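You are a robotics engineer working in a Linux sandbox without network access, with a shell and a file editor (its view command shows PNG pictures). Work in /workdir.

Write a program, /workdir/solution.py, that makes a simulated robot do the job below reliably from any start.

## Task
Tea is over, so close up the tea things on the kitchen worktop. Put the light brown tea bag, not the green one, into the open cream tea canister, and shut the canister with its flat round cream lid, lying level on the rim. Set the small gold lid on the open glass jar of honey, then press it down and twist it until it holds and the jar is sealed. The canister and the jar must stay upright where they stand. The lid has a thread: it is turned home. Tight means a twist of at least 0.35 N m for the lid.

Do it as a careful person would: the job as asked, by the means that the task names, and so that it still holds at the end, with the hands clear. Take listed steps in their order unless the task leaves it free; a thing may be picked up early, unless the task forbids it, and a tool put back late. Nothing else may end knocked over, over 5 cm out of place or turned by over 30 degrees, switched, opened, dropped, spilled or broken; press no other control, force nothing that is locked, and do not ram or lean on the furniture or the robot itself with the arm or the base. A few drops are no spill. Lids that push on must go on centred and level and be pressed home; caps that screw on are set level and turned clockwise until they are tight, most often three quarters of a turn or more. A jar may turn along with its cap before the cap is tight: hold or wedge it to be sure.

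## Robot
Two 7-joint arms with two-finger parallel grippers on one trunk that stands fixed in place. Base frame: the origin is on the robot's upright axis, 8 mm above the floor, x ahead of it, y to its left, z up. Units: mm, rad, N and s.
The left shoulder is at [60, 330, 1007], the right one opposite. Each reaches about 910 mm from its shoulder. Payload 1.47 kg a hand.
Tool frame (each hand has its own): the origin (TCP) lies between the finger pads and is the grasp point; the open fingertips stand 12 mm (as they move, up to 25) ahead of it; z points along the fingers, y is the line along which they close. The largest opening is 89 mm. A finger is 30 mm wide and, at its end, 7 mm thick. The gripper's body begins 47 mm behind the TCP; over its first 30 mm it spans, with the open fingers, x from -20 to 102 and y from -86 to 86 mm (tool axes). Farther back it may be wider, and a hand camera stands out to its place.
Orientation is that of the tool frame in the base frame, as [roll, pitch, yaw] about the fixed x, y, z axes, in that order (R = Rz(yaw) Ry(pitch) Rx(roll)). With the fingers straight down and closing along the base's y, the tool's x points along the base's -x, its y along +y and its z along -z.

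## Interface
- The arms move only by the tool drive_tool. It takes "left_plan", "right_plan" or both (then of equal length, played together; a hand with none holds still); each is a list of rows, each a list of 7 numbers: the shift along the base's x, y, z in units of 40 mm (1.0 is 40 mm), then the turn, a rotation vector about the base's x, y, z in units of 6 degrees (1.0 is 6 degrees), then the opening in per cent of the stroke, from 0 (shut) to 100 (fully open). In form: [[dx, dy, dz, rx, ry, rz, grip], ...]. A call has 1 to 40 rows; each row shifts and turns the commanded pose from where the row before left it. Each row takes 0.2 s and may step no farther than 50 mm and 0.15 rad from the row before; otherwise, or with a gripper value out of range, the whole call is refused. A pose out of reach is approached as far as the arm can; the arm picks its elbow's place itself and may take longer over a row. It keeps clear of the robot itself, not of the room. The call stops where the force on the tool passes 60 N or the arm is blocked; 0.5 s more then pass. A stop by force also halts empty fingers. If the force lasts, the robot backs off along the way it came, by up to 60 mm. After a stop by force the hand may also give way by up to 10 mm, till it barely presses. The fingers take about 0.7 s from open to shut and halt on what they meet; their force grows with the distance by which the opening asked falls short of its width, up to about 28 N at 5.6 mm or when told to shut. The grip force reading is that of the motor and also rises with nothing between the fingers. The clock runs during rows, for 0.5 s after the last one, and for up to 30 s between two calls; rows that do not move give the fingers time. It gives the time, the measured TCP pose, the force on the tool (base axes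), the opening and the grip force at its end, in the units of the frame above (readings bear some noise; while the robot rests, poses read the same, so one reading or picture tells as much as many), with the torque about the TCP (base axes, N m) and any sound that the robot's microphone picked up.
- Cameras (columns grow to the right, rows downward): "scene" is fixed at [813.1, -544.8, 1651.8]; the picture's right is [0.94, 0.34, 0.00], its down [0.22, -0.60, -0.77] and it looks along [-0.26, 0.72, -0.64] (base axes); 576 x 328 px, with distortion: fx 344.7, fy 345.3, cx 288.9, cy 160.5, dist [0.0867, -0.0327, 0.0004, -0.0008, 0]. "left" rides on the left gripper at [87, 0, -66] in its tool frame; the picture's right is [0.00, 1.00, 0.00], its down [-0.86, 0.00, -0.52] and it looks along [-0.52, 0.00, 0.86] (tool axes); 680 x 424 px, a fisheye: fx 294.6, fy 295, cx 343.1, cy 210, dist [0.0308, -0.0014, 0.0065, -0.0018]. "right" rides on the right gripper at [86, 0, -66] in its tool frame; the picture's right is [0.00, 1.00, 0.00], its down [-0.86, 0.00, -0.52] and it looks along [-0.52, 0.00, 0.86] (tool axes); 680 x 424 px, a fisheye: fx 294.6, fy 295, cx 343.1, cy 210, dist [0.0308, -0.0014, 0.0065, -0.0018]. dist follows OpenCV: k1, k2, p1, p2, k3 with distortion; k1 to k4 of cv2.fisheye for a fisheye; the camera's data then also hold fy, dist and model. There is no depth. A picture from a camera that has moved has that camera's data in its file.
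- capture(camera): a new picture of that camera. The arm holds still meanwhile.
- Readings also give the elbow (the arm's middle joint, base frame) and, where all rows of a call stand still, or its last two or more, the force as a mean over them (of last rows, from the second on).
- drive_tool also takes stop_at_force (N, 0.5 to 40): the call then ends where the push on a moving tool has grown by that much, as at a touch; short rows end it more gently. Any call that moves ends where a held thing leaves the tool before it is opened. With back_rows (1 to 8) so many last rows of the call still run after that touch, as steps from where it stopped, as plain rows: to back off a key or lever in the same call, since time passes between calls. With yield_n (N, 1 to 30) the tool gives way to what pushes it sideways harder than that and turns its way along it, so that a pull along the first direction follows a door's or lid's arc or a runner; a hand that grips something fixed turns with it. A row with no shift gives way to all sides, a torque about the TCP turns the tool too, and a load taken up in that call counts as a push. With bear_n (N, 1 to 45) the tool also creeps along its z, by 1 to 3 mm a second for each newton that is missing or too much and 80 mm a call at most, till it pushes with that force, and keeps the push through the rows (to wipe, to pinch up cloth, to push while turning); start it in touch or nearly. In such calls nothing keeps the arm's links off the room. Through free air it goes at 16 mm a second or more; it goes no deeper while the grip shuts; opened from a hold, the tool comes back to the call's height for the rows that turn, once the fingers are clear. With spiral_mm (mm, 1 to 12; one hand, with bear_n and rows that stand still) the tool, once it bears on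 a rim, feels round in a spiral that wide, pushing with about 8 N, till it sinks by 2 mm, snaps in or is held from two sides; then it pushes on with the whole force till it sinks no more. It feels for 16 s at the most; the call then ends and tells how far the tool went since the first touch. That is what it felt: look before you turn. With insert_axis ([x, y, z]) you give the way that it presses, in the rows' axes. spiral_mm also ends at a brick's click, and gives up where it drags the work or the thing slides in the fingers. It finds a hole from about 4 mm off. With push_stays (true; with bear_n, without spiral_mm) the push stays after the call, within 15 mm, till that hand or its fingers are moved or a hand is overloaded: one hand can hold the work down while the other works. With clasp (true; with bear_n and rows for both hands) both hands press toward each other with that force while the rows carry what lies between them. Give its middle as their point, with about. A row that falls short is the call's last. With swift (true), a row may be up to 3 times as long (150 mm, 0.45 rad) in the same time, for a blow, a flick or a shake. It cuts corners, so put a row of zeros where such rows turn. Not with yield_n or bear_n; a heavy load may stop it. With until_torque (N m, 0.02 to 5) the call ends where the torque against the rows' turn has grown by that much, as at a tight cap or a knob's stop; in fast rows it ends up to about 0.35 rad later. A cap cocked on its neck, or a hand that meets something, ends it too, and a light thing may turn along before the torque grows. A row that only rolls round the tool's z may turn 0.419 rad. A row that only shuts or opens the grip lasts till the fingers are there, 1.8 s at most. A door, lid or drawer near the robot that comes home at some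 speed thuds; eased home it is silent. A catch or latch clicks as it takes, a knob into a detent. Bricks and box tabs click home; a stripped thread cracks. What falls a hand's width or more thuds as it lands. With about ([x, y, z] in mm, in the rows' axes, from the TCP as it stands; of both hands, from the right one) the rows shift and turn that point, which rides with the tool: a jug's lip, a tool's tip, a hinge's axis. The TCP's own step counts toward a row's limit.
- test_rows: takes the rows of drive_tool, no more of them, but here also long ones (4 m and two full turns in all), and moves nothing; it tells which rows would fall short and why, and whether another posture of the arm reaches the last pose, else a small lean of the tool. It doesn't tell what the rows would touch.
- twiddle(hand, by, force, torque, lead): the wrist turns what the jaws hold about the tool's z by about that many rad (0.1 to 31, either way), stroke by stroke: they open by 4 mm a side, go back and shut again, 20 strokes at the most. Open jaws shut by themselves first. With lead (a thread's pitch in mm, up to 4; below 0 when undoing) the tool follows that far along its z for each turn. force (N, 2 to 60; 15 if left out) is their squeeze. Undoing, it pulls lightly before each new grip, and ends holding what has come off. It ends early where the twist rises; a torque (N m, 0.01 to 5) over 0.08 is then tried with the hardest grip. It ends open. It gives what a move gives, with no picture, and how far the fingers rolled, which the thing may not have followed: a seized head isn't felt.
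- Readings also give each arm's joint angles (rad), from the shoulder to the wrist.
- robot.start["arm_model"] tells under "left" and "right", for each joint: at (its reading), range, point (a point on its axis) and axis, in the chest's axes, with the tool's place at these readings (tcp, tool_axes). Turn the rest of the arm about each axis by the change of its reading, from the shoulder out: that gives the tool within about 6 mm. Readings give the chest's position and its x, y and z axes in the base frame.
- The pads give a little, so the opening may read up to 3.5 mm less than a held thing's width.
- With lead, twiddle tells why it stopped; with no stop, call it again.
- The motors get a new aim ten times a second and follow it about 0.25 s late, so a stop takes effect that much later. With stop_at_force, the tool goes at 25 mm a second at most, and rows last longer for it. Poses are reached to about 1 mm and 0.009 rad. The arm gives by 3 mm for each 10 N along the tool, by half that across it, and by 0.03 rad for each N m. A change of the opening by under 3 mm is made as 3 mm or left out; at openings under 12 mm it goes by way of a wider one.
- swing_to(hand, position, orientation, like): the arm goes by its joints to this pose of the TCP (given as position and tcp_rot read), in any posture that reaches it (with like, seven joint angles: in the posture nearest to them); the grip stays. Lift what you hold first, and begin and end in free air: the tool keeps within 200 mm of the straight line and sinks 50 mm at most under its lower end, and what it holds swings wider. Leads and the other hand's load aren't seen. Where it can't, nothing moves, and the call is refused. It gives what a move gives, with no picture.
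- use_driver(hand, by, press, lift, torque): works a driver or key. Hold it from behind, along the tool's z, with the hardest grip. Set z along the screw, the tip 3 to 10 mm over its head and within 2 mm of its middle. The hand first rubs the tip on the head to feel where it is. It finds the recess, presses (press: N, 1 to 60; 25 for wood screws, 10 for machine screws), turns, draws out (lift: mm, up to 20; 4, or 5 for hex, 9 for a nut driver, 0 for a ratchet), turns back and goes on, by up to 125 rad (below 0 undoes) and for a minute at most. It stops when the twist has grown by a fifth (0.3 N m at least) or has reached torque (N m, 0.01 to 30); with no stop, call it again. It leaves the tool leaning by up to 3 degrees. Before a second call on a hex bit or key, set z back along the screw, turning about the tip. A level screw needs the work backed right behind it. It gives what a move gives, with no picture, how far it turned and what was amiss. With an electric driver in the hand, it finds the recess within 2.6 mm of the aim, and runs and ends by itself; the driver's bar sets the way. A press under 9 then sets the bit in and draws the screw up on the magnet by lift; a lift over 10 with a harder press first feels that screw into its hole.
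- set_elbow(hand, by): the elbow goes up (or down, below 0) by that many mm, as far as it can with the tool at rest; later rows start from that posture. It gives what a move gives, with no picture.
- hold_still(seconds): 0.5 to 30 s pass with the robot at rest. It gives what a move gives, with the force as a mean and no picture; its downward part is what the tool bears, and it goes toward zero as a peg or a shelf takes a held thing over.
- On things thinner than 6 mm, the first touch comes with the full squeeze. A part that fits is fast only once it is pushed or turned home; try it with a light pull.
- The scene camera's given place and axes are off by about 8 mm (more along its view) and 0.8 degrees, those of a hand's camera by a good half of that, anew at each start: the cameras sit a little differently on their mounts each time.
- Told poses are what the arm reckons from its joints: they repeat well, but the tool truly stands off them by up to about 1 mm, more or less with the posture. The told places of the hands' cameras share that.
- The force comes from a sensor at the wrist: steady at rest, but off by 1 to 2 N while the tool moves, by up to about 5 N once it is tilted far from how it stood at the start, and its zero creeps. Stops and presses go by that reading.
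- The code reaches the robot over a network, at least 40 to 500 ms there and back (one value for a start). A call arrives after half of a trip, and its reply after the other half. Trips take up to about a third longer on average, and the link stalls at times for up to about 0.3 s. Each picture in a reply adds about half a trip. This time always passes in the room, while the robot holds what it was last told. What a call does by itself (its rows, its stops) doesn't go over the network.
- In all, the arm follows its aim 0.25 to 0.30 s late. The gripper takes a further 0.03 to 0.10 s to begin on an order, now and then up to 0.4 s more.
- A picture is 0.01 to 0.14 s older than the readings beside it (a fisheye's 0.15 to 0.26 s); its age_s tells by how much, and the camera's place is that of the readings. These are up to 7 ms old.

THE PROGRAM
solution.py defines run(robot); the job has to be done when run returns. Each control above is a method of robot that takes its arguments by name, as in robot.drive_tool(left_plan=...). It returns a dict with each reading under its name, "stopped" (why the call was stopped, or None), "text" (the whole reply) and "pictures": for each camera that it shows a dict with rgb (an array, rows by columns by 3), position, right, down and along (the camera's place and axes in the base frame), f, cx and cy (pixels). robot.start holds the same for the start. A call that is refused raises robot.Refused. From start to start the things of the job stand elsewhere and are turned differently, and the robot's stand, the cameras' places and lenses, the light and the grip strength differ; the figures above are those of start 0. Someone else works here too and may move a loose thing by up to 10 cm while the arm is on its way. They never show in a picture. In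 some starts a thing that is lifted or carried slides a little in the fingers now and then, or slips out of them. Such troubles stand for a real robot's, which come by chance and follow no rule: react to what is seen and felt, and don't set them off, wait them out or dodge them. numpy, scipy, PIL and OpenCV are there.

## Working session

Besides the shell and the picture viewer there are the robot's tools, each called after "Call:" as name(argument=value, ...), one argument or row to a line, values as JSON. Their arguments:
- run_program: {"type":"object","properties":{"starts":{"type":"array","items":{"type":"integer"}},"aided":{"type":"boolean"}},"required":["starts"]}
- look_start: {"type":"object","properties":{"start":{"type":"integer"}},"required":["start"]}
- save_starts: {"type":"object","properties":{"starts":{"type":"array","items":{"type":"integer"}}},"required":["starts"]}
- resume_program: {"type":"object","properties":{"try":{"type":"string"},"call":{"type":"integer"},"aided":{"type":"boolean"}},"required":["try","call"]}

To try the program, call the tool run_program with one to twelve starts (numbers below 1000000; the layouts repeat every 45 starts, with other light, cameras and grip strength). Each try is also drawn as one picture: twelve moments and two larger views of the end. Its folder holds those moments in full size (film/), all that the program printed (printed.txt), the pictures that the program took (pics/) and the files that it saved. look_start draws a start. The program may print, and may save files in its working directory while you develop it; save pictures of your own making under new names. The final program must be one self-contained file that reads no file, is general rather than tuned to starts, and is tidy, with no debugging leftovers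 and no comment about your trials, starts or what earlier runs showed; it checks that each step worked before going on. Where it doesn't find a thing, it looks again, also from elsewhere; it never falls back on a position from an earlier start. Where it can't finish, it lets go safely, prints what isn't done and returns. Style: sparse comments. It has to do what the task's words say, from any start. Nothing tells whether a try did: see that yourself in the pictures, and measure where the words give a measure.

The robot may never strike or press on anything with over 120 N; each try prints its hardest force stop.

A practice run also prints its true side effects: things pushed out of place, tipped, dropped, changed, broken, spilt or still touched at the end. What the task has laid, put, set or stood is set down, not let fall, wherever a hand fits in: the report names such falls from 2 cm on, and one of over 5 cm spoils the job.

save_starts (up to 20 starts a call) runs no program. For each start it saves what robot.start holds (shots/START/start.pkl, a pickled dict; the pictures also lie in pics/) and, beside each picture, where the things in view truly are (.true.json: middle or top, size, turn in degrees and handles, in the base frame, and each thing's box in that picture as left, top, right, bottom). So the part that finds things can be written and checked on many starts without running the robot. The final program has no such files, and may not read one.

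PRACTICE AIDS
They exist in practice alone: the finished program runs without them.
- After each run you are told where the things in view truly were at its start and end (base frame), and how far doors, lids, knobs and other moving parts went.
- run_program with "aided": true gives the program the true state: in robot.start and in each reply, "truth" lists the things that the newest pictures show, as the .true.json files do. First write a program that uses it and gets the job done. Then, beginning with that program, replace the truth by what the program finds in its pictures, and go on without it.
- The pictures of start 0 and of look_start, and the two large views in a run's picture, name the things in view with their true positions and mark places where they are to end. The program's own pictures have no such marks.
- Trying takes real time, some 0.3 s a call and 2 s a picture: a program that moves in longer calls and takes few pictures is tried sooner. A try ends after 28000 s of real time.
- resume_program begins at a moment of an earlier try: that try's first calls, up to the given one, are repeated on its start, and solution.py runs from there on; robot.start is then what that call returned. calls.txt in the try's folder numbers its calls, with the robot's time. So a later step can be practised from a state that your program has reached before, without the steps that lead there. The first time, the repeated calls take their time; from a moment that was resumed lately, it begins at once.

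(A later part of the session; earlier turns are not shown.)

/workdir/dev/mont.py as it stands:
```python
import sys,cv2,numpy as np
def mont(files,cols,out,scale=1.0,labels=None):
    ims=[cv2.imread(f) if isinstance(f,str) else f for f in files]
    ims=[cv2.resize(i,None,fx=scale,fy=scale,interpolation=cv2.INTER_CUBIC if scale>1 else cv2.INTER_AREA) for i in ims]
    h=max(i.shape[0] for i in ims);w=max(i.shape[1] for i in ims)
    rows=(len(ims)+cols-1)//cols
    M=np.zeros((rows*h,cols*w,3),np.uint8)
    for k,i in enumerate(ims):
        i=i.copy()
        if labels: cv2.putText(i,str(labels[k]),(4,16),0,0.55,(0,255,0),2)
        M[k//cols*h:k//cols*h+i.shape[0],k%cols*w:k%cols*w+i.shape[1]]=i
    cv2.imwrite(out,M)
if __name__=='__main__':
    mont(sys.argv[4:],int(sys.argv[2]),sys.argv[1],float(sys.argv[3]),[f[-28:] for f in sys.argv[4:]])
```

View /workdir/pics/m1.png

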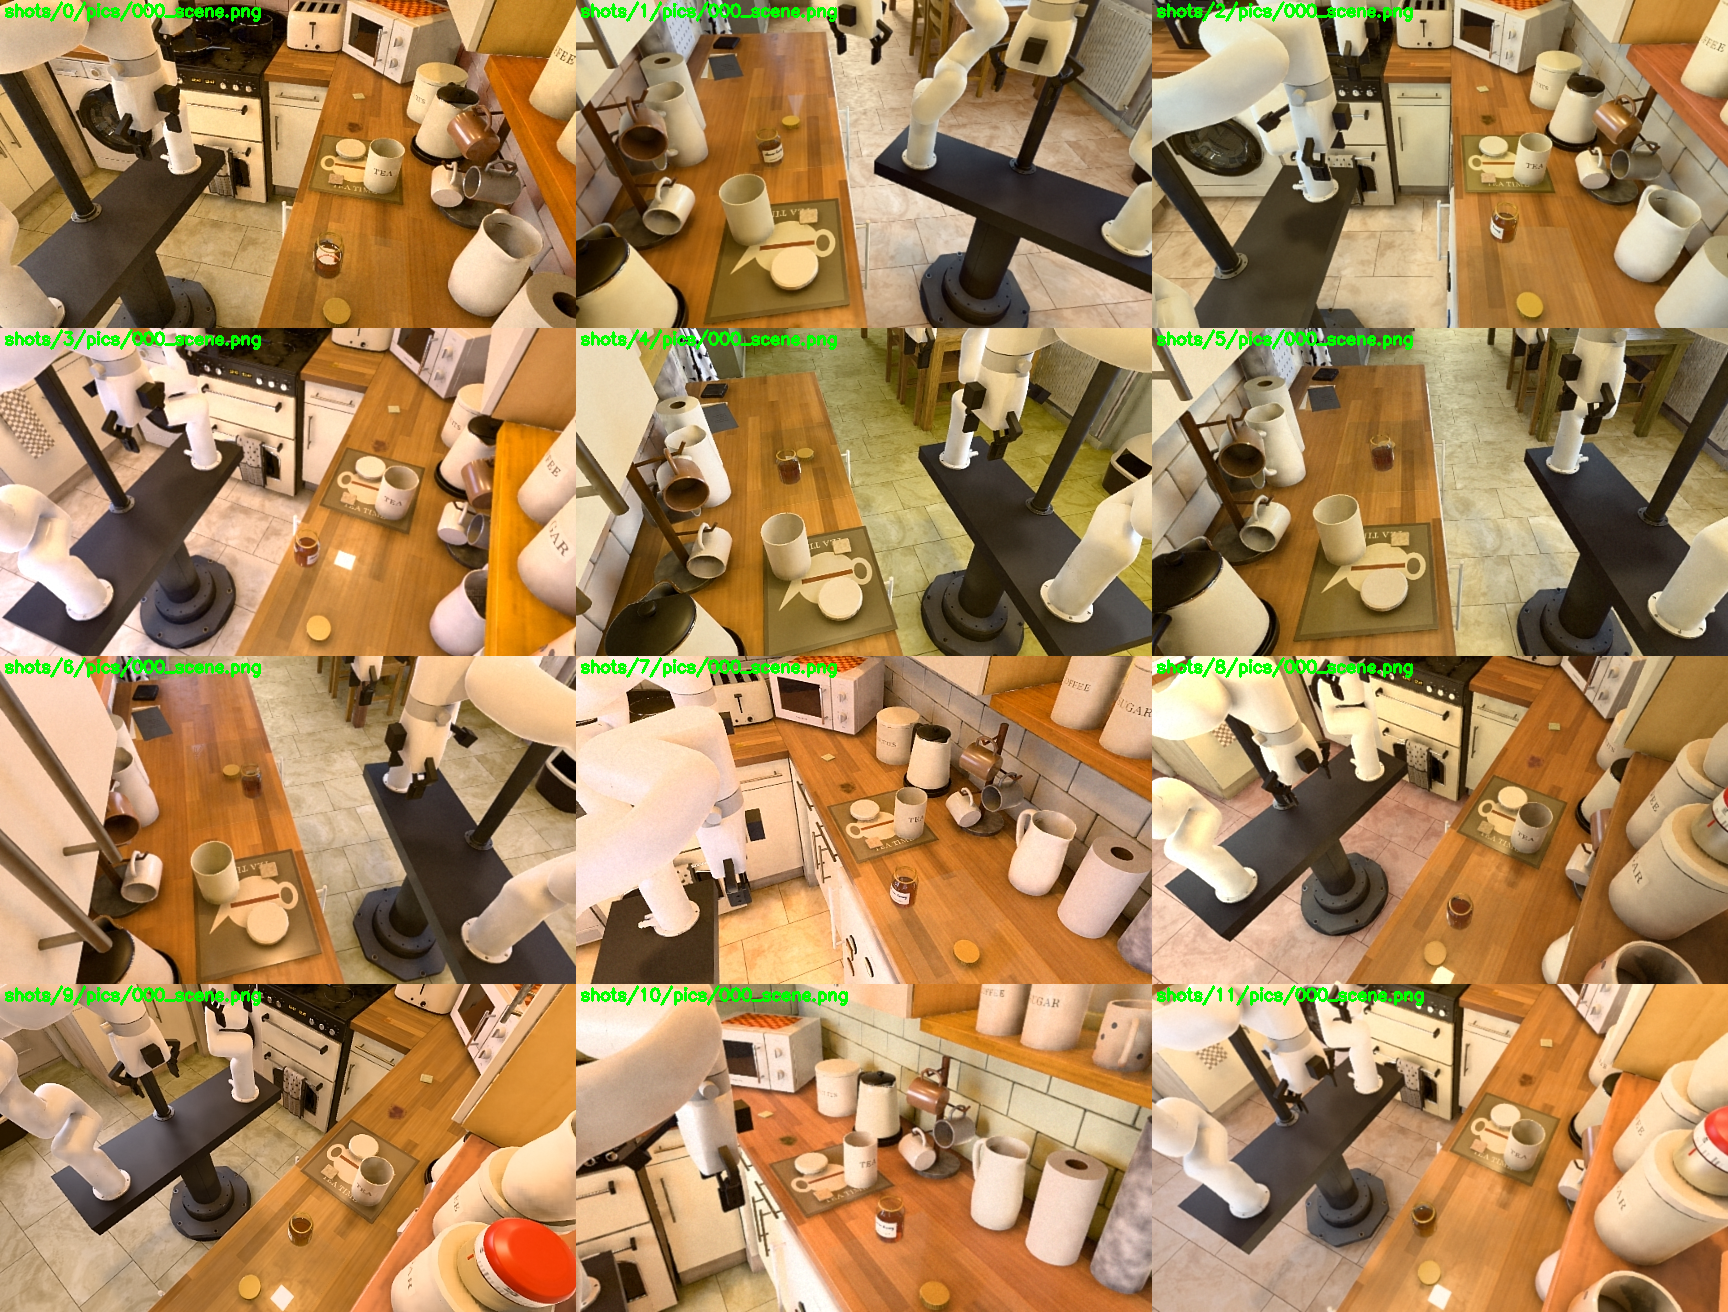

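View /workdir/pics/m2.png

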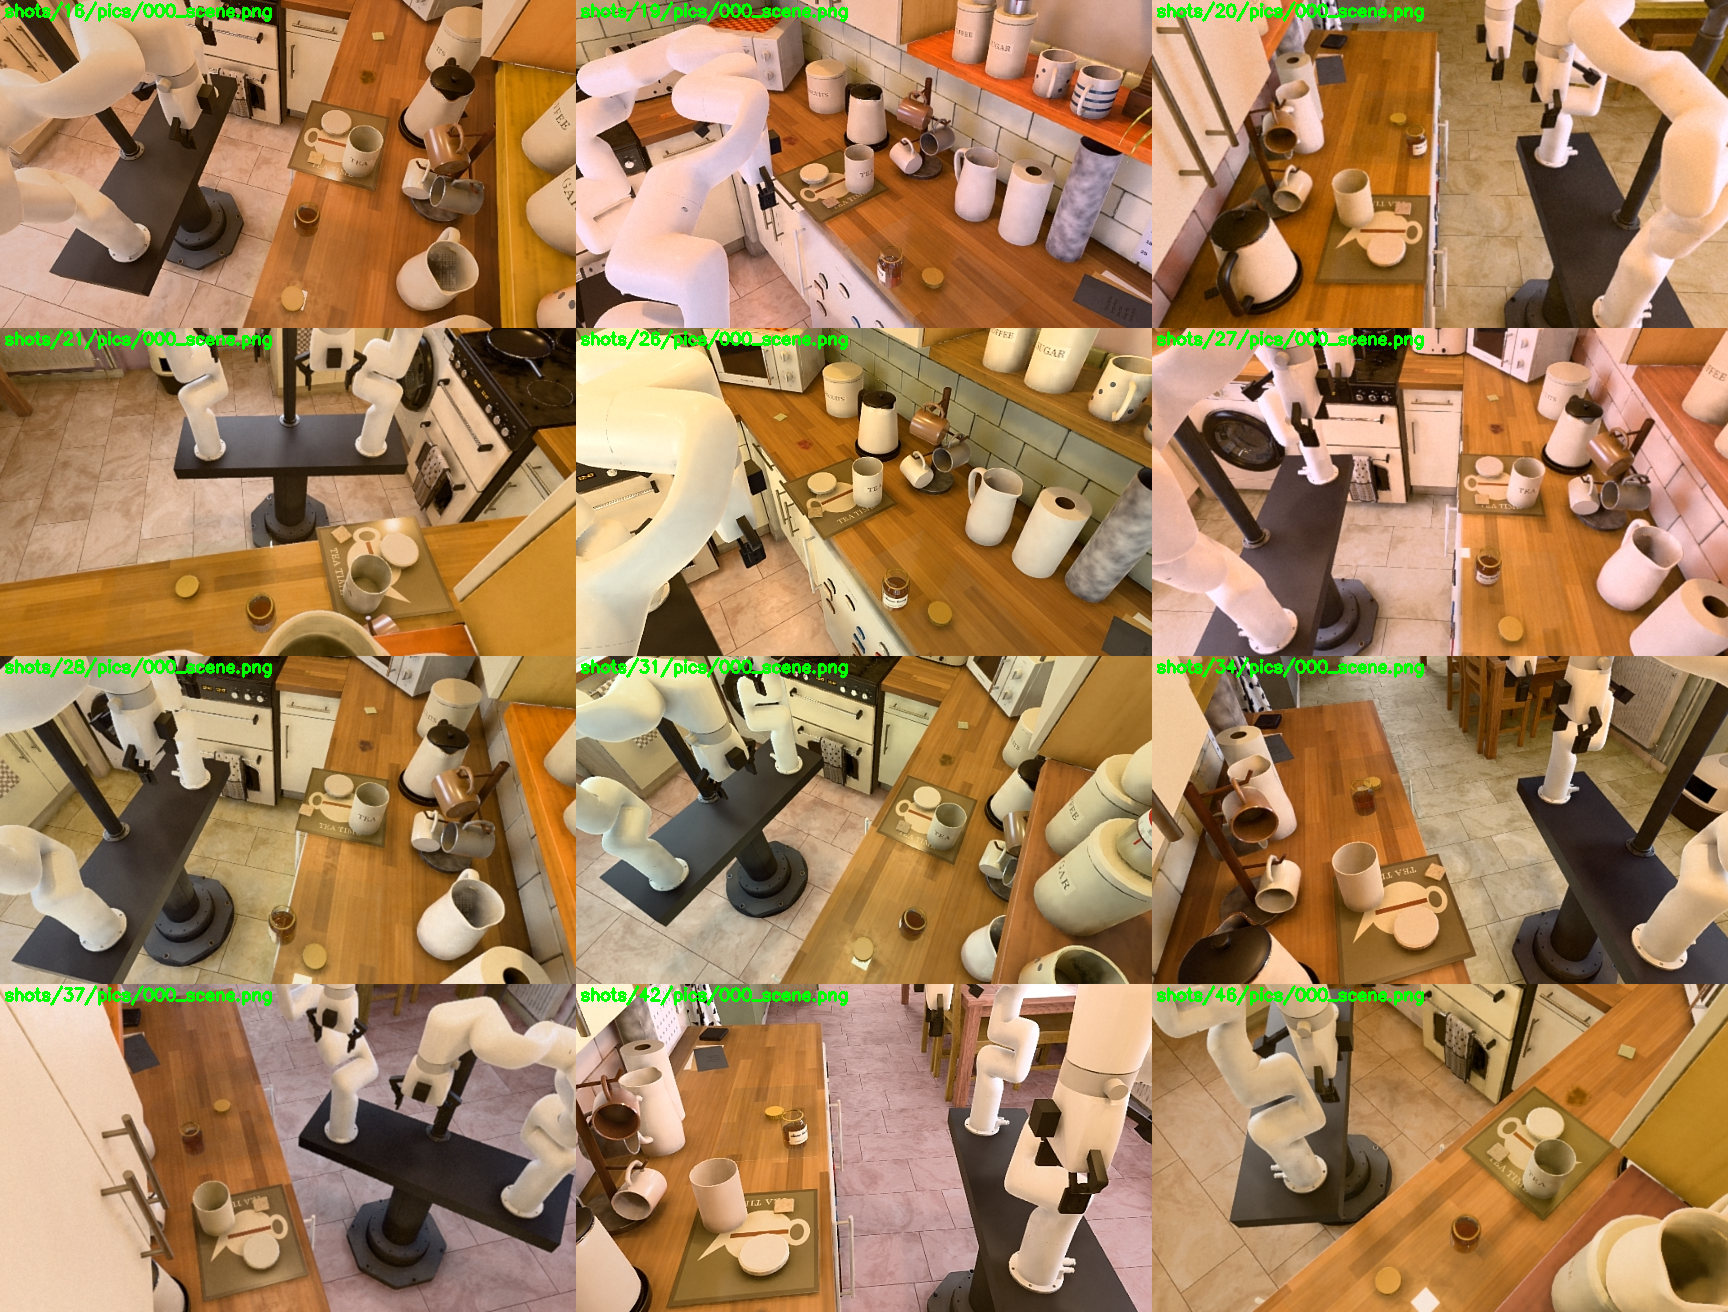

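```bash
cd /workdir && cat > dev/reach.py <<'E'
import pickle,json,numpy as np
L=np.hypot(293,52.5)+np.hypot(342.5,77.5)
def mintilt(p,sh,marg=8):
    d=np.hypot(p[0]-sh[0],p[1]-sh[1]);h=p[2]-sh[2]
    for a in range(0,91):
        r=np.radians(a)
        wr=d-247*np.sin(r)-76*np.cos(r); wz=h+247*np.cos(r)-76*np.sin(r)
        if np.hypot(wr,wz)<L-marg: return a,int(d)
    return 99,int(d)
S={'L':(60,330,1007),'R':(60,-330,1007)}
for s in range(45):
    T={}
    for c in ['scene','left','right']:
        for t in json.load(open(f'shots/{s}/pics/000_{c}.true.json'))['things']: T[t['name']]=t
    o=f'{s:2d}'
    for n in ['breakfast tea bag','tea canister lid','tea canister','clover honey jar']:
        p=T[n]['centre'][:2]+[T[n]['foot_top_z'][1]+15]
        o+=' | '+n[-5:]+''.join(' %s %2d %4d'%((k,)+mintilt(p,S[k])) for k in S)
    print(o)
E
python3 dev/reach.py; python3 dev/mont.py pics/m1.png 2 1.2 shots/{1,37,31}/pics/000_{left,right}.png
```

```text
 0 | a bag L  0  624 R 42  860 | r lid L  0  639 R 99  979 | ister L 22  748 R 99  977 | y jar L 25  771 R 16  731
 1 | a bag L 99  904 R  0  558 | r lid L 99  941 R  1  690 | ister L 99 1033 R  6  669 | y jar L 99 1039 R  0  524
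 2 | a bag L  0  616 R 35  836 | r lid L  0  635 R 99  960 | ister L 21  741 R 99  950 | y jar L 12  707 R 16  728
 3 | a bag L  0  654 R 33  829 | r lid L  0  673 R 99  954 | ister L 29  779 R 99  944 | y jar L 11  702 R  0  650
 4 | a bag L  0  616 R  8  729 | r lid L  0  616 R 41  853 | ister L 19  735 R 45  844 | y jar L 47  856 R  7  687
 5 | a bag L  3  705 R 28  814 | r lid L  8  721 R 99  937 | ister L 41  829 R 99  929 | y jar L 56  877 R 13  713
 6 | a bag L  0  616 R 12  744 | r lid L  0  604 R 44  859 | ister L 20  732 R 53  864 | y jar L 29  785 R  0  619
 7 | a bag L  0  618 R 44  863 | r lid L  0  642 R 99  988 | ister L 22  744 R 99  977 | y jar L  7  678 R 16  723
 8 | a bag L  0  631 R 37  843 | r lid L  0  644 R 99  963 | ister L 23  755 R 99  961 | y jar L 35  814 R 22  759
 9 | a bag L  0  623 R 22  788 | r lid L  0  628 R 99  909 | ister L 21  744 R 99  905 | y jar L 25  770 R 16  729
10 | a bag L  0  649 R 14  754 | r lid L  0  659 R 53  881 | ister L 28  773 R 55  869 | y jar L 32  800 R 10  696
11 | a bag L  0  652 R 23  789 | r lid L  0  650 R 99  905 | ister L 28  771 R 99  909 | y jar L 31  792 R  0  637
12 | a bag L  0  681 R 31  822 | r lid L  1  690 R 99  941 | ister L 35  803 R 99  940 | y jar L 33  806 R 16  728
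13 | a bag L  0  641 R 26  807 | r lid L  0  656 R 99  931 | ister L 26  765 R 99  923 | y jar L 20  751 R 13  714
14 | a bag L  0  628 R 26  804 | r lid L  0  635 R 99  924 | ister L 22  750 R 99  922 | y jar L 26  777 R 11  708
15 | a bag L  0  676 R 27  810 | r lid L  0  677 R 99  926 | ister L 32  796 R 99  930 | y jar L 47  857 R 14  720
16 | a bag L  0  627 R  0  636 | r lid L  0  605 R 16  756 | ister L 20  739 R 24  754 | y jar L 27  779 R  0  562
17 | a bag L  0  618 R 37  841 | r lid L  0  639 R 99  967 | ister L 22  744 R 99  956 | y jar L 21  749 R  0  623
18 | a bag L  0  657 R  8  726 | r lid L  0  656 R 39  849 | ister L 28  776 R 45  843 | y jar L 47  855 R  0  632
19 | a bag L  0  565 R 11  740 | r lid L  0  563 R 45  863 | ister L  9  683 R 49  856 | y jar L 17  733 R  0  546
20 | a bag L  0  634 R  1  691 | r lid L  0  630 R 30  816 | ister L 24  753 R 36  807 | y jar L 18  734 R  0  543
21 | a bag L  0  546 R  0  686 | r lid L  0  569 R 34  831 | ister L 13  701 R 44  838 | y jar L 45  847 R 26  772
22 | a bag L  0  665 R 32  828 | r lid L  1  689 R 99  956 | ister L 32  791 R 99  941 | y jar L 35  812 R  8  690
23 | a bag L  0  621 R 42  858 | r lid L  0  638 R 99  979 | ister L 21  745 R 99  975 | y jar L 48  858 R 38  826
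24 | a bag L  0  665 R 39  851 | r lid L  0  668 R 99  964 | ister L 30  786 R 99  973 | y jar L 51  867 R 32  803
25 | a bag L  0  674 R 18  769 | r lid L  0  676 R 57  888 | ister L 33  794 R 64  887 | y jar L 18  738 R  0  622
26 | a bag L  0  542 R  1  691 | r lid L  0  606 R 31  818 | ister L 18  724 R 35  801 | y jar L 23  757 R  0  504
27 | a bag L  6  716 R  4  707 | r lid L  4  701 R 32  821 | ister L 43  831 R 42  830 | y jar L 51  864 R  0  605
28 | a bag L  0  556 R  0  690 | r lid L  0  610 R 36  838 | ister L 20  736 R 44  837 | y jar L 35  813 R  0  540
29 | a bag L  0  635 R 14  754 | r lid L  0  641 R 52  879 | ister L 24  757 R 55  870 | y jar L 46  850 R  6  677
30 | a bag L  0  656 R 16  763 | r lid L  0  670 R 58  890 | ister L 29  781 R 56  875 | y jar L 67  894 R 16  732
31 | a bag L  0  675 R 38  846 | r lid L  0  677 R 99  960 | ister L 33  795 R 99  968 | y jar L 99  939 R 52  868
32 | a bag L  0  631 R 34  834 | r lid L  0  647 R 99  956 | ister L 24  756 R 99  950 | y jar L 21  750 R  3  661
33 | a bag L  0  610 R 24  798 | r lid L  0  614 R 99  917 | ister L 18  731 R 99  916 | y jar L 99  915 R 37  823
34 | a bag L  0  592 R  9  730 | r lid L  0  630 R 55  884 | ister L 25  758 R 99  896 | y jar L 56  875 R 23  757
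35 | a bag L  0  637 R  0  674 | r lid L  0  618 R 24  792 | ister L 22  749 R 32  793 | y jar L 99  902 R  9  696
36 | a bag L  0  655 R 44  862 | r lid L  0  677 R 99  986 | ister L 30  782 R 99  977 | y jar L 13  706 R 12  703
37 | a bag L 47  870 R  0  519 | r lid L 64  895 R  0  649 | ister L 99  997 R  0  632 | y jar L 99 1088 R  0  551
38 | a bag L  0  551 R 10  736 | r lid L  0  550 R 44  860 | ister L  7  671 R 49  852 | y jar L 18  734 R  0  626
39 | a bag L  0  638 R 18  773 | r lid L  0  647 R 99  898 | ister L 24  761 R 65  889 | y jar L 31  799 R  0  629
40 | a bag L  0  629 R 37  843 | r lid L  0  644 R 99  965 | ister L 24  753 R 99  960 | y jar L 41  834 R 33  802
41 | a bag L  4  707 R 32  828 | r lid L 10  730 R 99  954 | ister L 43  834 R 99  942 | y jar L 33  804 R  6  677
42 | a bag L  0  616 R 53  883 | r lid L  0  639 R 99 1005 | ister L 21  742 R 99  999 | y jar L  8  685 R 17  732
43 | a bag L  0  657 R 20  779 | r lid L  0  660 R 99  900 | ister L 29  777 R 99  897 | y jar L 26  770 R  0  622
44 | a bag L  0  677 R 53  882 | r lid L  5  707 R 99 1008 | ister L 35  806 R 99  996 | y jar L 30  790 R 25  770
```

View /workdir/pics/m1.png

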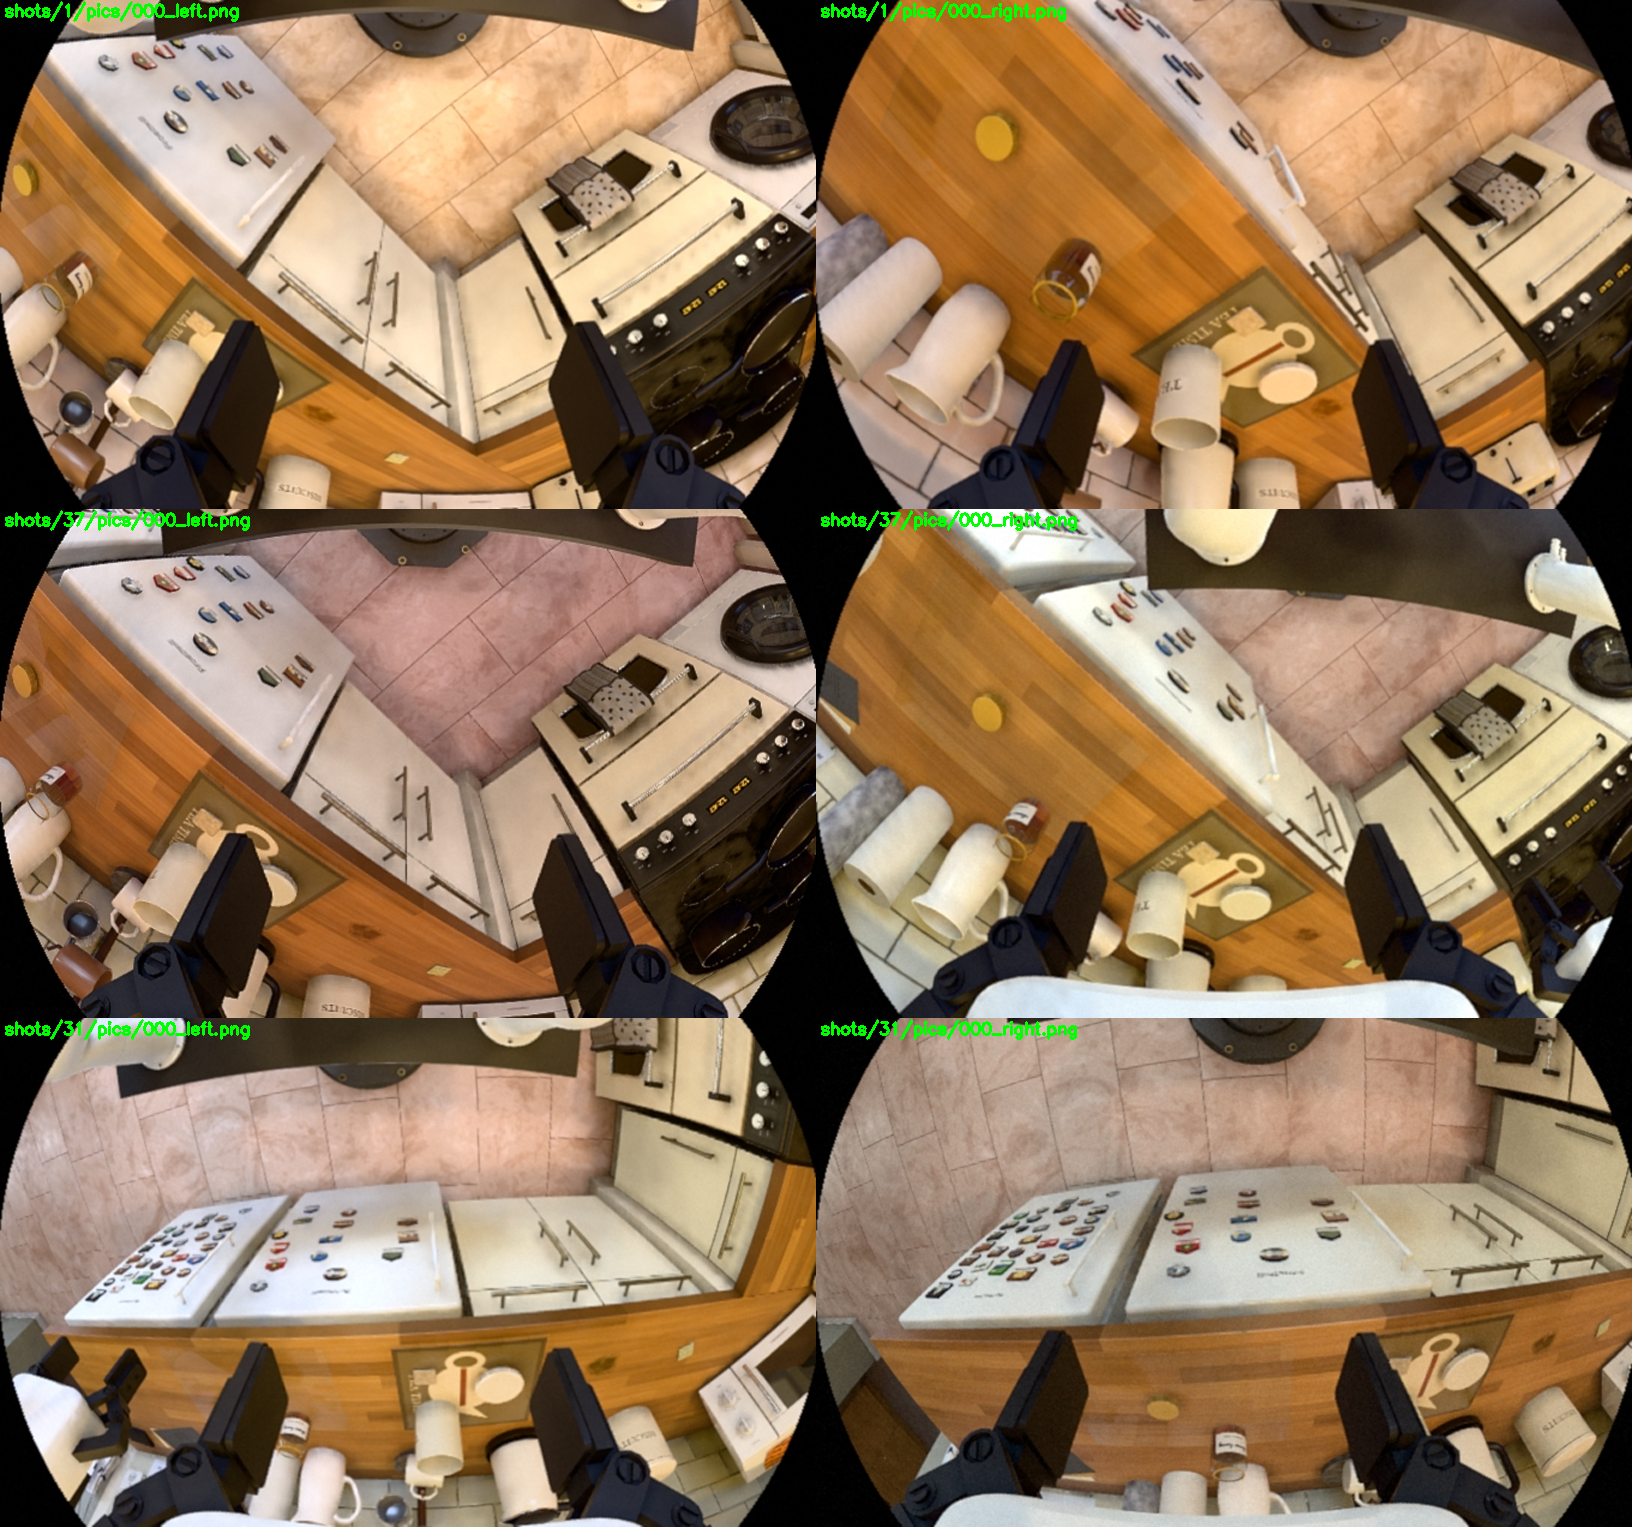

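```bash
cd /workdir && cat > dev/lib0.py <<'E'
import numpy as np, cv2, pickle
from scipy.spatial.transform import Rotation as Rot
UP=np.array([0,0,1.])
def unit(v): v=np.asarray(v,float); return v/np.linalg.norm(v)
def rot(axis,deg): return Rot.from_rotvec(unit(axis)*np.radians(deg)).as_matrix()
def attitude(heading,lean,roll=0.):
    a=np.radians(lean)
    R=np.array([[np.cos(a),0,np.sin(a)],[0,-1,0],[np.sin(a),0,-np.cos(a)]])
    return rot(UP,heading)@R@rot(UP,roll)
class Arm:
    def __init__(s,robot,side):
        s.robot=robot;s.side=side;s.model=robot.start.get('arm_model',{}).get(side)
        s.shoulder=np.array([60,330 if side=='left' else -330,1007.])
        s.read(robot.start);s.grip=s.opening/.89
    def read(s,r):
        k=s.side+'_';s.r=r
        s.p=np.array(r[k+'position']);s.R=Rot.from_euler('xyz',r[k+'tcp_rot']).as_matrix()
        s.F=np.array(r[k+'ft_force']);s.T=np.array(r[k+'ft_torque']);s.opening=r[k+'opening'];s.q=np.array(r[k+'joint angles'])
        return r
    def heading(s,p): return np.degrees(np.arctan2(p[1]-s.shoulder[1],p[0]-s.shoulder[0]))
    def rows(s,p,R,grip,step=40,turn=.14):
        d=np.asarray(p)-s.p;w=Rot.from_matrix(R@s.R.T).as_rotvec()
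        n=int(max(1,np.ceil(np.linalg.norm(d)/step),np.ceil(np.linalg.norm(w)/turn)))
        return [[*map(float,d/n/40),*map(float,np.degrees(w)/n/6),float(min(100,grip))]]*n
    def drive(s,rows,**kw):
        for i in range(0,len(rows),40):
            r=s.read(s.robot.drive_tool(**{s.side+'_plan':rows[i:i+40]},**kw))
            if r['stopped']: break
        s.log();return r
    def log(s,tag=''):
        print(tag,s.side,'t %.1f'%s.r['t'],s.p,'F',s.F,'T',s.T,'op',s.opening,s.r[s.side+'_gripper_force'],s.r['stopped'] or '')
    def move(s,p=None,R=None,mm=None,step=40,turn=.14,wait=0,**kw):
        if mm is not None: s.grip=mm/.89
        rows=s.rows(s.p if p is None else p,s.R if R is None else R,s.grip,step,turn)
        return s.drive(rows+[[0]*6+[min(100,s.grip)]]*wait,**kw)
    def swing(s,p,R,like=None):
        kw={} if like is None else {'like':list(map(float,like))}
        r=s.read(s.robot.swing_to(hand=s.side,position=list(map(float,p)),orientation=list(map(float,Rot.from_matrix(R).as_euler('xyz'))),**kw));s.log('swing');return r
E
cat dev/lib0.py > solution.py; cat >> solution.py <<'E'
def run(robot):
    print(robot.start['truth']); print([a for a in dir(robot) if not a.startswith('_')])
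    T={t['name']:t for t in robot.start['truth']} if isinstance(robot.start['truth'],list) else None
    L=Arm(robot,'left');R=Arm(robot,'right')
    lid=np.array([693,418,920.]);can=np.array([808,300,1042.]);jar=np.array([734,-45,1020.]);bag=np.array([681,265,910.])
    r=L.swing([560,330,1200],attitude(0,45),[0,0,0,1.4,0,.6,0]);print(r['text'])
    r=robot.capture(camera='left');print(r['text'],r['truth'])
    r=R.swing([560,-250,1200],attitude(10,45),[0,0,0,1.4,0,.6,0]);print(r['text'])
    r=robot.capture(camera='right');print(r['truth'])
    r=L.move(lid+[-60,0,70],attitude(8,45));print(r['text'],r['pictures'].keys())
    robot.capture(camera='left')
    L.move([520,400,1000],attitude(8,60))
    r=L.move([520,400,930],attitude(8,75,-90));print(r['text'])
    robot.capture(camera='left')
    L.move([560,330,1150],attitude(0,45))
    L.move(can+[-40,0,50],attitude(0,45))
    robot.capture(camera='left')
    R.move(jar+[-40,-15,50],attitude(22,45))
    robot.capture(camera='right')
    R.move(jar+[-80,-35,50],attitude(22,70))
    R.move(jar+[-80,-35,-40],attitude(22,80))
    robot.capture(camera='right')
    R.move(jar+[-80,-35,70],attitude(22,70))
    R.move([740,-230,990],attitude(8,50))
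    r=robot.capture(camera='right');print(r['truth'])
E
```

```text
(no output)
```

Call:
run_program(
  starts=[0],
  aided=true,
)

```text
start 0: the program ran to its end; ended at 32 s after 20 calls; force stops 0; side effects: none; picture: runs/004_start0/film.png
truly, at the start (base frame, mm): breakfast tea bag middle [681.0, 265.0, 910.0], turned 7.0 degrees; tea canister middle [808.0, 300.0, 974.0], turned 7.0 degrees; tea canister lid middle [693.0, 418.0, 920.0], turned 7.0 degrees; clover honey jar middle [734.0, -45.0, 963.0], turned -123.0 degrees
truly, at the end (base frame, mm): breakfast tea bag middle [681.0, 265.0, 910.0], turned 7.0 degrees; tea canister middle [808.0, 300.0, 974.0], turned 7.0 degrees; tea canister lid middle [693.0, 418.0, 920.0], turned 7.0 degrees; clover honey jar middle [734.0, -45.0, 963.0], turned -123.0 degrees; lid middle [781.0, -146.0, 914.0], turned 7.0 degrees; large glass board middle [788.0, -125.0, 904.0], turned 7.0 degrees; small glass board middle [730.0, 362.0, 904.0], turned 7.0 degrees; brown mug middle [991.0, 254.0, 1176.0], turned -63.0 degrees; white mug middle [986.0, 282.0, 986.0], turned -88.0 degrees; mug tree middle [1040.0, 264.0, 1077.0], turned 7.0 degrees; grey mug middle [1061.0, 214.0, 1076.0], turned 12.0 degrees; kettle lid middle [971.0, 537.0, 1116.0], turned to -0.0 degrees (shut 0.0, open 82.0); kettle middle [968.0, 565.0, 1015.0], turned 97.0 degrees; kettle base middle [972.0, 534.0, 913.0], turned 97.0 degrees; kitchen roll middle [1111.0, -127.0, 1017.0], turned 7.0 degrees; white jug middle [1061.0, 38.0, 1007.0], turned 87.0 degrees
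truly, parts that move: cutlery unit right drawer slides from 0 (shut) to 417 (open) mm: 0 at the start, 0 to 0 on the way, 0 at the end; kettle lid turns from 0 (shut) to 82 (open) degrees: -0 at the start, -0 to -0 on the way, -0 at the end; cutlery unit left drawer slides from 0 (shut) to 417 (open) mm: 0 at the start, 0 to 0 on the way, 0 at the end
989.7] F [-2.9 -0.5 -0.7] T [ 0.12 -0.32  0.05] op 89.0 0.1 
[{'name': 'breakfast tea bag', 'centre': [681.0, 265.0, 910.0], 'size': [45.0, 45.0, 7.0], 'yaw': 7.0, 'tilt': 0, 'foot_top_z': [907.0, 914.0]}, {'name': 'tea canister', 'centre': [808.0, 300.0, 974.0], 'size': [96.0, 96.0, 135.0], 'yaw': 7.0, 'tilt': 0, 'foot_top_z': [907.0, 1042.0]}, {'name': 'tea canister lid', 'centre': [693.0, 418.0, 920.0], 'size': [100.0, 100.0, 26.0], 'yaw': 7.0, 'tilt': 0, 'foot_top_z': [907.0, 933.0]}, {'name': 'clover honey jar', 'centre': [734.0, -45.0, 963.0], 'size': [68.0, 68.0, 113.0], 'yaw': -123.0, 'tilt': 0, 'foot_top_z': [907.0, 1020.0]}, {'name': 'lid', 'centre': [781.0, -146.0, 914.0], 'size': [58.0, 57.0, 15.0], 'yaw': 7.0, 'tilt': 0, 'foot_top_z': [907.0, 922.0]}, {'name': 'large glass board', 'centre': [788.0, -125.0, 904.0], 'size': [280.0, 420.0, 5.0], 'yaw': 7.0, 'tilt': 0, 'foot_top_z': [902.0, 907.0]}, {'name': 'small glass board', 'centre': [730.0, 362.0, 904.0], 'size': [280.0, 300.0, 5.0], 'yaw': 7.0, 'tilt': 0, 'foot_top_z': [902.0, 907.0]}, {'name': 'brown mug', 'centre': [991.0, 254.0, 1176.0], 'size': [120.0, 78.0, 90.0], 'yaw': -63.0, 'tilt': 84, 'foot_top_z': [1111.0, 1240.0]}, {'name': 'white mug', 'centre': [986.0, 282.0, 986.0], 'size': [120.0, 78.0, 90.0], 'yaw': -88.0, 'tilt': 84, 'foot_top_z': [921.0, 1050.0]}, {'name': 'mug tree', 'centre': [1040.0, 264.0, 1077.0], 'size': [178.0, 178.0, 350.0], 'yaw':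 7.0, 'tilt': 0, 'foot_top_z': [902.0, 1252.0]}, {'name': 'grey mug', 'centre': [1061.0, 214.0, 1076.0], 'size': [120.0, 78.0, 90.0], 'yaw': 12.0, 'tilt': 84, 'foot_top_z': [1011.0, 1140.0]}, {'name': 'kettle lid', 'centre': [971.0, 537.0, 1116.0], 'handles': [[973.0, 521.0, 1140.0]], 'moves': 'turns', 'axis': [-0.99, -0.12, 0.0], 'pivot': [964.0, 595.0, 1116.0], 'now': -0.0, 'shut_open': [0.0, 82.0]}, {'name': 'kettle', 'centre': [968.0, 565.0, 1015.0], 'size': [219.0, 156.0, 196.0], 'yaw': 97.0, 'tilt': 0, 'foot_top_z': [918.0, 1113.0], 'handles': [[957.0, 658.0, 1031.0]]}, {'name': 'kettle base', 'centre': [972.0, 534.0, 913.0], 'size': [179.0, 179.0, 23.0], 'yaw': 97.0, 'tilt': 0, 'foot_top_z': [902.0, 925.0]}, {'name': 'kitchen roll', 'centre': [1111.0, -127.0, 1017.0], 'size': [112.0, 112.0, 230.0], 'yaw': 7.0, 'tilt': 0, 'foot_top_z': [902.0, 1132.0]}, {'name': 'white jug', 'centre': [1061.0, 38.0, 1007.0], 'size': [175.0, 119.0, 210.0], 'yaw': 87.0, 'tilt': 0, 'foot_top_z': [902.0, 1112.0], 'handles': [[1066.0, 119.0, 1035.0]]}]
```

```bash
cd /workdir; ls runs/004_start0 runs/004_start0/pics; cut -c1-300 runs/004_start0/printed.txt | grep -v '^chest'| head -120; cat runs/004_start0/calls.txt | cut -c1-200
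```

```text
runs/004_start0:
calls.txt
film
film.png
pics
printed.txt
solution.py

runs/004_start0/pics:
000_left.json
000_left.png
000_right.json
000_right.png
000_scene.json
000_scene.png
002_left.json
002_left.png
005_right.json
005_right.png
007_left.json
007_left.png
011_left.json
011_left.png
015_left.json
015_left.png
017_right.json
017_right.png
021_right.json
021_right.png
025_right.json
025_right.png
[{'name': 'breakfast tea bag', 'centre': [681.0, 265.0, 910.0], 'size': [45.0, 45.0, 7.0], 'yaw': 7.0, 'tilt': 0, 'foot_top_z': [907.0, 914.0]}, {'name': 'tea canister', 'centre': [808.0, 300.0, 974.0], 'size': [96.0, 96.0, 135.0], 'yaw': 7.0, 'tilt': 0, 'foot_top_z': [907.0, 1042.0]}, {'name': 'tea
['Refused', 'start']
swing left t 3.0 [ 560.1  330.2 1200.1] F [ 0.2 -0.2 -0.6] T [ 0.   -0.05  0.01] op 89.0 0.0 
t: 3.0
left_position: [560.1, 330.2, 1200.1]
left_tcp_rot: [-3.14, -0.782, -0.004]
left_ft_force: [0.2, -0.2, -0.6]
left_ft_torque: [0.0, -0.05, 0.01]
left_opening: 89.0
left_gripper_force: 0.0
left_joint angles: [-0.73, -0.541, 0.565, 2.129, 0.55, 0.738, -0.389]
left_elbow: [-4.9, 233.9, 1280.9]
right_position: [380.6, -92.9, 1233.2]
right_tcp_rot: [-3.14, 0.0, 3.14]
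right_ft_force: [0.3, -0.2, 0.4]
right_ft_torque: [0.03, 0.04, 0.0]
right_opening: 89.0
right_gripper_force: 0.1
right_joint angles: [0.663, -0.113, -0.023, 1.382, -0.003, 1.874, -2.501]
right_elbow: [76.0, -319.1, 1303.9]
taken [{'name': 'breakfast tea bag', 'centre': [681.0, 265.0, 910.0], 'size': [45.0, 45.0, 7.0], 'yaw': 7.0, 'tilt': 0, 'foot_top_z': [907.0, 914.0]}, {'name': 'tea canister', 'centre': [808.0, 300.0, 974.0], 'size': [96.0, 96.0, 135.0], 'yaw': 7.0, 'tilt': 0, 'foot_top_z': [907.0, 1042.0]}, {'name'
swing right t 6.5 [ 560.2 -250.3 1199.9] F [-2.5 -0.2 -0.9] T [ 0.1  -0.32  0.  ] op 89.0 0.1 
t: 6.5
left_position: [560.1, 329.7, 1200.2]
left_tcp_rot: [-3.137, -0.782, -0.005]
left_ft_force: [0.2, -0.3, -0.5]
left_ft_torque: [0.02, -0.03, 0.02]
left_opening: 89.0
left_gripper_force: 0.0
left_joint angles: [-0.73, -0.541, 0.565, 2.131, 0.548, 0.737, -0.389]
left_elbow: [-4.9, 233.9, 1280.9]
right_position: [560.2, -250.3, 1199.9]
right_tcp_rot: [-3.14, -0.784, 0.173]
right_ft_force: [-2.5, -0.2, -0.9]
right_ft_torque: [0.1, -0.32, 0.0]
right_opening: 89.0
right_gripper_force: 0.1
right_joint angles: [-0.56, -0.511, 0.56, 2.117, 0.543, 0.726, -0.394]
right_elbow: [-13.9, -251.0, 1284.0]
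[{'name': 'breakfast tea bag', 'centre': [681.0, 265.0, 910.0], 'size': [45.0, 45.0, 7.0], 'yaw': 7.0, 'tilt': 0, 'foot_top_z': [907.0, 914.0]}, {'name': 'tea canister', 'centre': [808.0, 300.0, 974.0], 'size': [96.0, 96.0, 135.0], 'yaw': 7.0, 'tilt': 0, 'foot_top_z': [907.0, 1042.0]}, {'name': 'tea
 left t 8.6 [632.4 416.8 990.4] F [-0.5 -0.2 -0.9] T [ 0.02 -0.12  0.01] op 89.0 0.0 
t: 8.6
left_position: [632.4, 416.8, 990.4]
left_tcp_rot: [-3.135, -0.79, 0.14]
left_ft_force: [-0.5, -0.2, -0.9]
left_ft_torque: [0.02, -0.12, 0.01]
left_opening: 89.0
left_gripper_force: 0.0
left_joint angles: [-0.953, 0.01, 0.798, 2.358, -0.038, -0.012, 0.023]
left_elbow: [114.0, 339.9, 1300.0]
right_position: [560.1, -250.1, 1200.0]
right_tcp_rot: [-3.141, -0.784, 0.175]
right_ft_force: [-2.4, -0.1, -0.9]
right_ft_torque: [0.08, -0.32, -0.01]
right_opening: 89.0
right_gripper_force: 0.2
right_joint angles: [-0.559, -0.511, 0.56, 2.115, 0.541, 0.726, -0.396]
right_elbow: [-13.9, -251.0, 1284.0]
left joints allow a turn about the tool's z of: [4.014, -3.142]
 left t 11.2 [519.6 400.3 999.1] F [ 0.   0.  -0.7] T [-0.01 -0.08 -0.02] op 89.0 0.1 
 left t 14.3 [519.7 401.4 930.2] F [-0.3  0.3 -0.4] T [-0.02 -0.06 -0.07] op 89.0 0.0 
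t: 14.3
left_position: [519.7, 401.4, 930.2]
left_tcp_rot: [1.831, 0.0, 1.705]
left_ft_force: [-0.3, 0.3, -0.4]
left_ft_torque: [-0.02, -0.06, -0.07]
left_opening: 89.0
left_gripper_force: 0.0
left_joint angles: [-0.965, -0.325, 0.857, 2.761, 3.046, 0.723, -1.264]
left_elbow: [58.0, 257.0, 1296.0]
right_position: [559.9, -249.6, 1200.1]
right_tcp_rot: [-3.141, -0.786, 0.176]
right_ft_force: [-2.5, -0.5, -1.0]
right_ft_torque: [0.14, -0.32, 0.04]
right_opening: 89.0
right_gripper_force: 0.0
right_joint angles: [-0.559, -0.513, 0.56, 2.117, 0.541, 0.724, -0.396]
right_elbow: [-13.9, -251.0, 1284.0]
left joints allow a turn about the tool's z of: [3.665, -4.363]
 left t 17.9 [ 560.2  329.5 1150.1] F [-0.2 -0.1 -0.1] T [ 0.   -0.03  0.  ] op 89.0 0.0 
 left t 20.1 [ 768.1  300.1 1091.9] F [-0.3  0.3 -0.4] T [-0.05 -0.07 -0.05] op 89.0 0.1 
 right t 23.1 [ 693.2  -60.9 1070.2] F [-3.1 -0.1 -1.2] T [ 0.12 -0.4  -0.07] op 89.0 0.0 
 right t 25.6 [ 653.5  -79.2 1069.8] F [-4.2 -0.4 -0.6] T [ 0.17 -0.21 -0.13] op 89.0 0.0 
 right t 27.6 [655.2 -78.9 979.8] F [-5.2 -0.1 -1.1] T [ 0.2  -0.22 -0.22] op 89.0 0.1 
 right t 29.2 [ 654.3  -80.8 1090.2] F [-4.1 -0.3 -0.7] T [ 0.17 -0.24 -0.14] op 89.0 0.1 
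 right t 31.7 [ 739.1 -227.8  989.7] F [-2.9 -0.5 -0.7] T [ 0.12 -0.32  0.05] op 89.0 0.1 
[{'name': 'breakfast tea bag', 'centre': [681.0, 265.0, 910.0], 'size': [45.0, 45.0, 7.0], 'yaw': 7.0, 'tilt': 0, 'foot_top_z': [907.0, 914.0]}, {'name': 'tea canister', 'centre': [808.0, 300.0, 974.0], 'size': [96.0, 96.0, 135.0], 'yaw': 7.0, 'tilt': 0, 'foot_top_z': [907.0, 1042.0]}, {'name': 'tea
1 3.0 s swing_to
2 3.2 s capture
3 6.5 s swing_to
4 6.6 s capture
5 8.6 s drive_tool
6 8.8 s capture
7 11.2 s drive_tool
8 14.3 s drive_tool
9 14.5 s capture
10 17.9 s drive_tool
11 20.1 s drive_tool
12 20.2 s capture
13 23.1 s drive_tool
14 23.3 s capture
15 25.6 s drive_tool
16 27.6 s drive_tool
17 27.8 s capture
18 29.2 s drive_tool
19 31.7 s drive_tool
20 31.8 s capture
```

View /workdir/runs/004_start0/film.png

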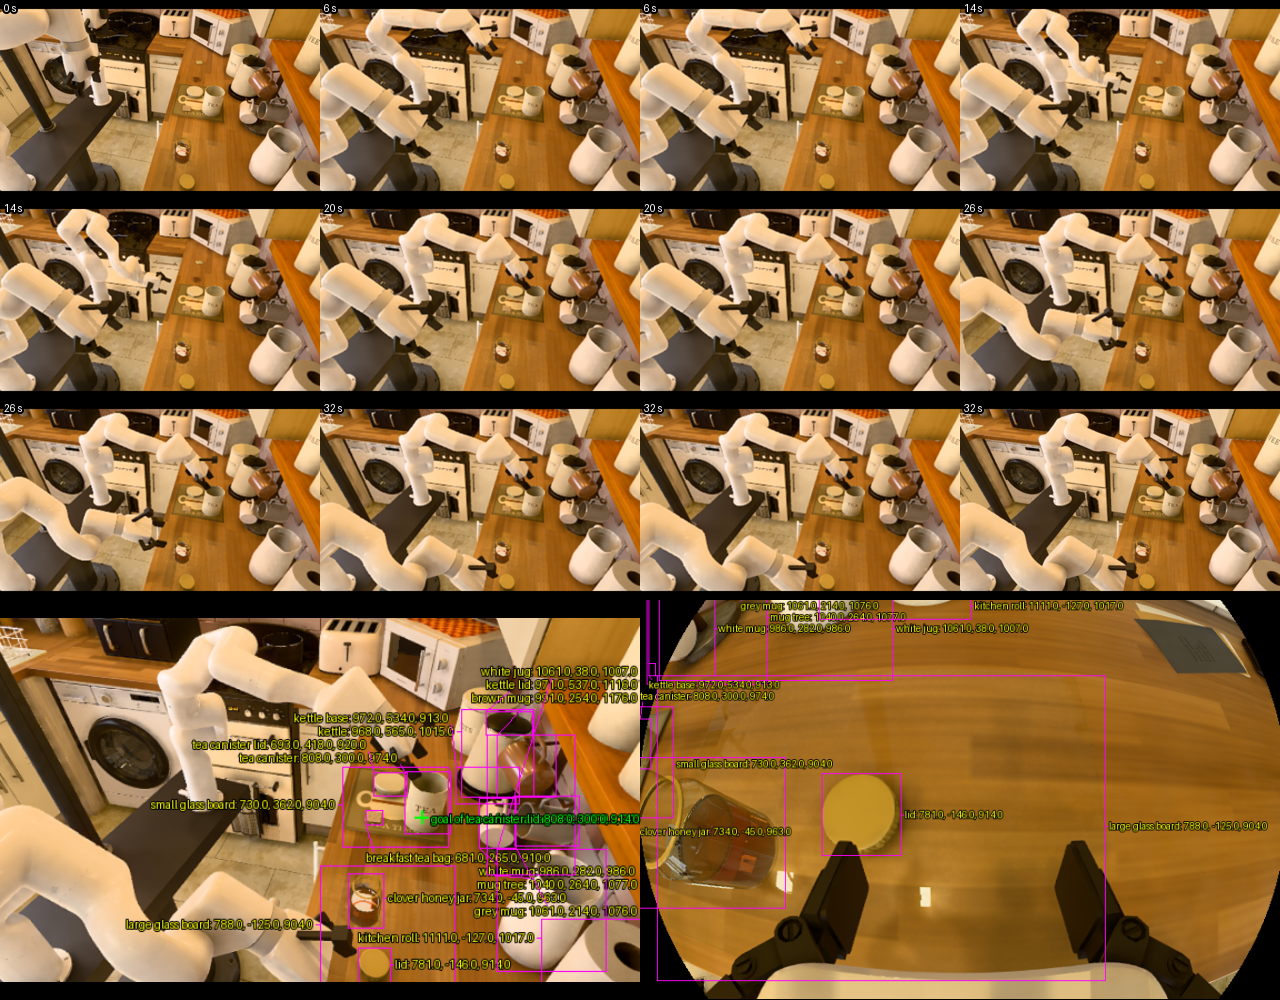

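```bash
cd /workdir && python3 dev/mont.py pics/m1.png 2 1.3 runs/004_start0/pics/{002_left,007_left,011_left,015_left}.png; python3 dev/mont.py pics/m2.png 2 1.3 runs/004_start0/pics/{005,017,021,025}_right.png
```

```text
(no output)
```

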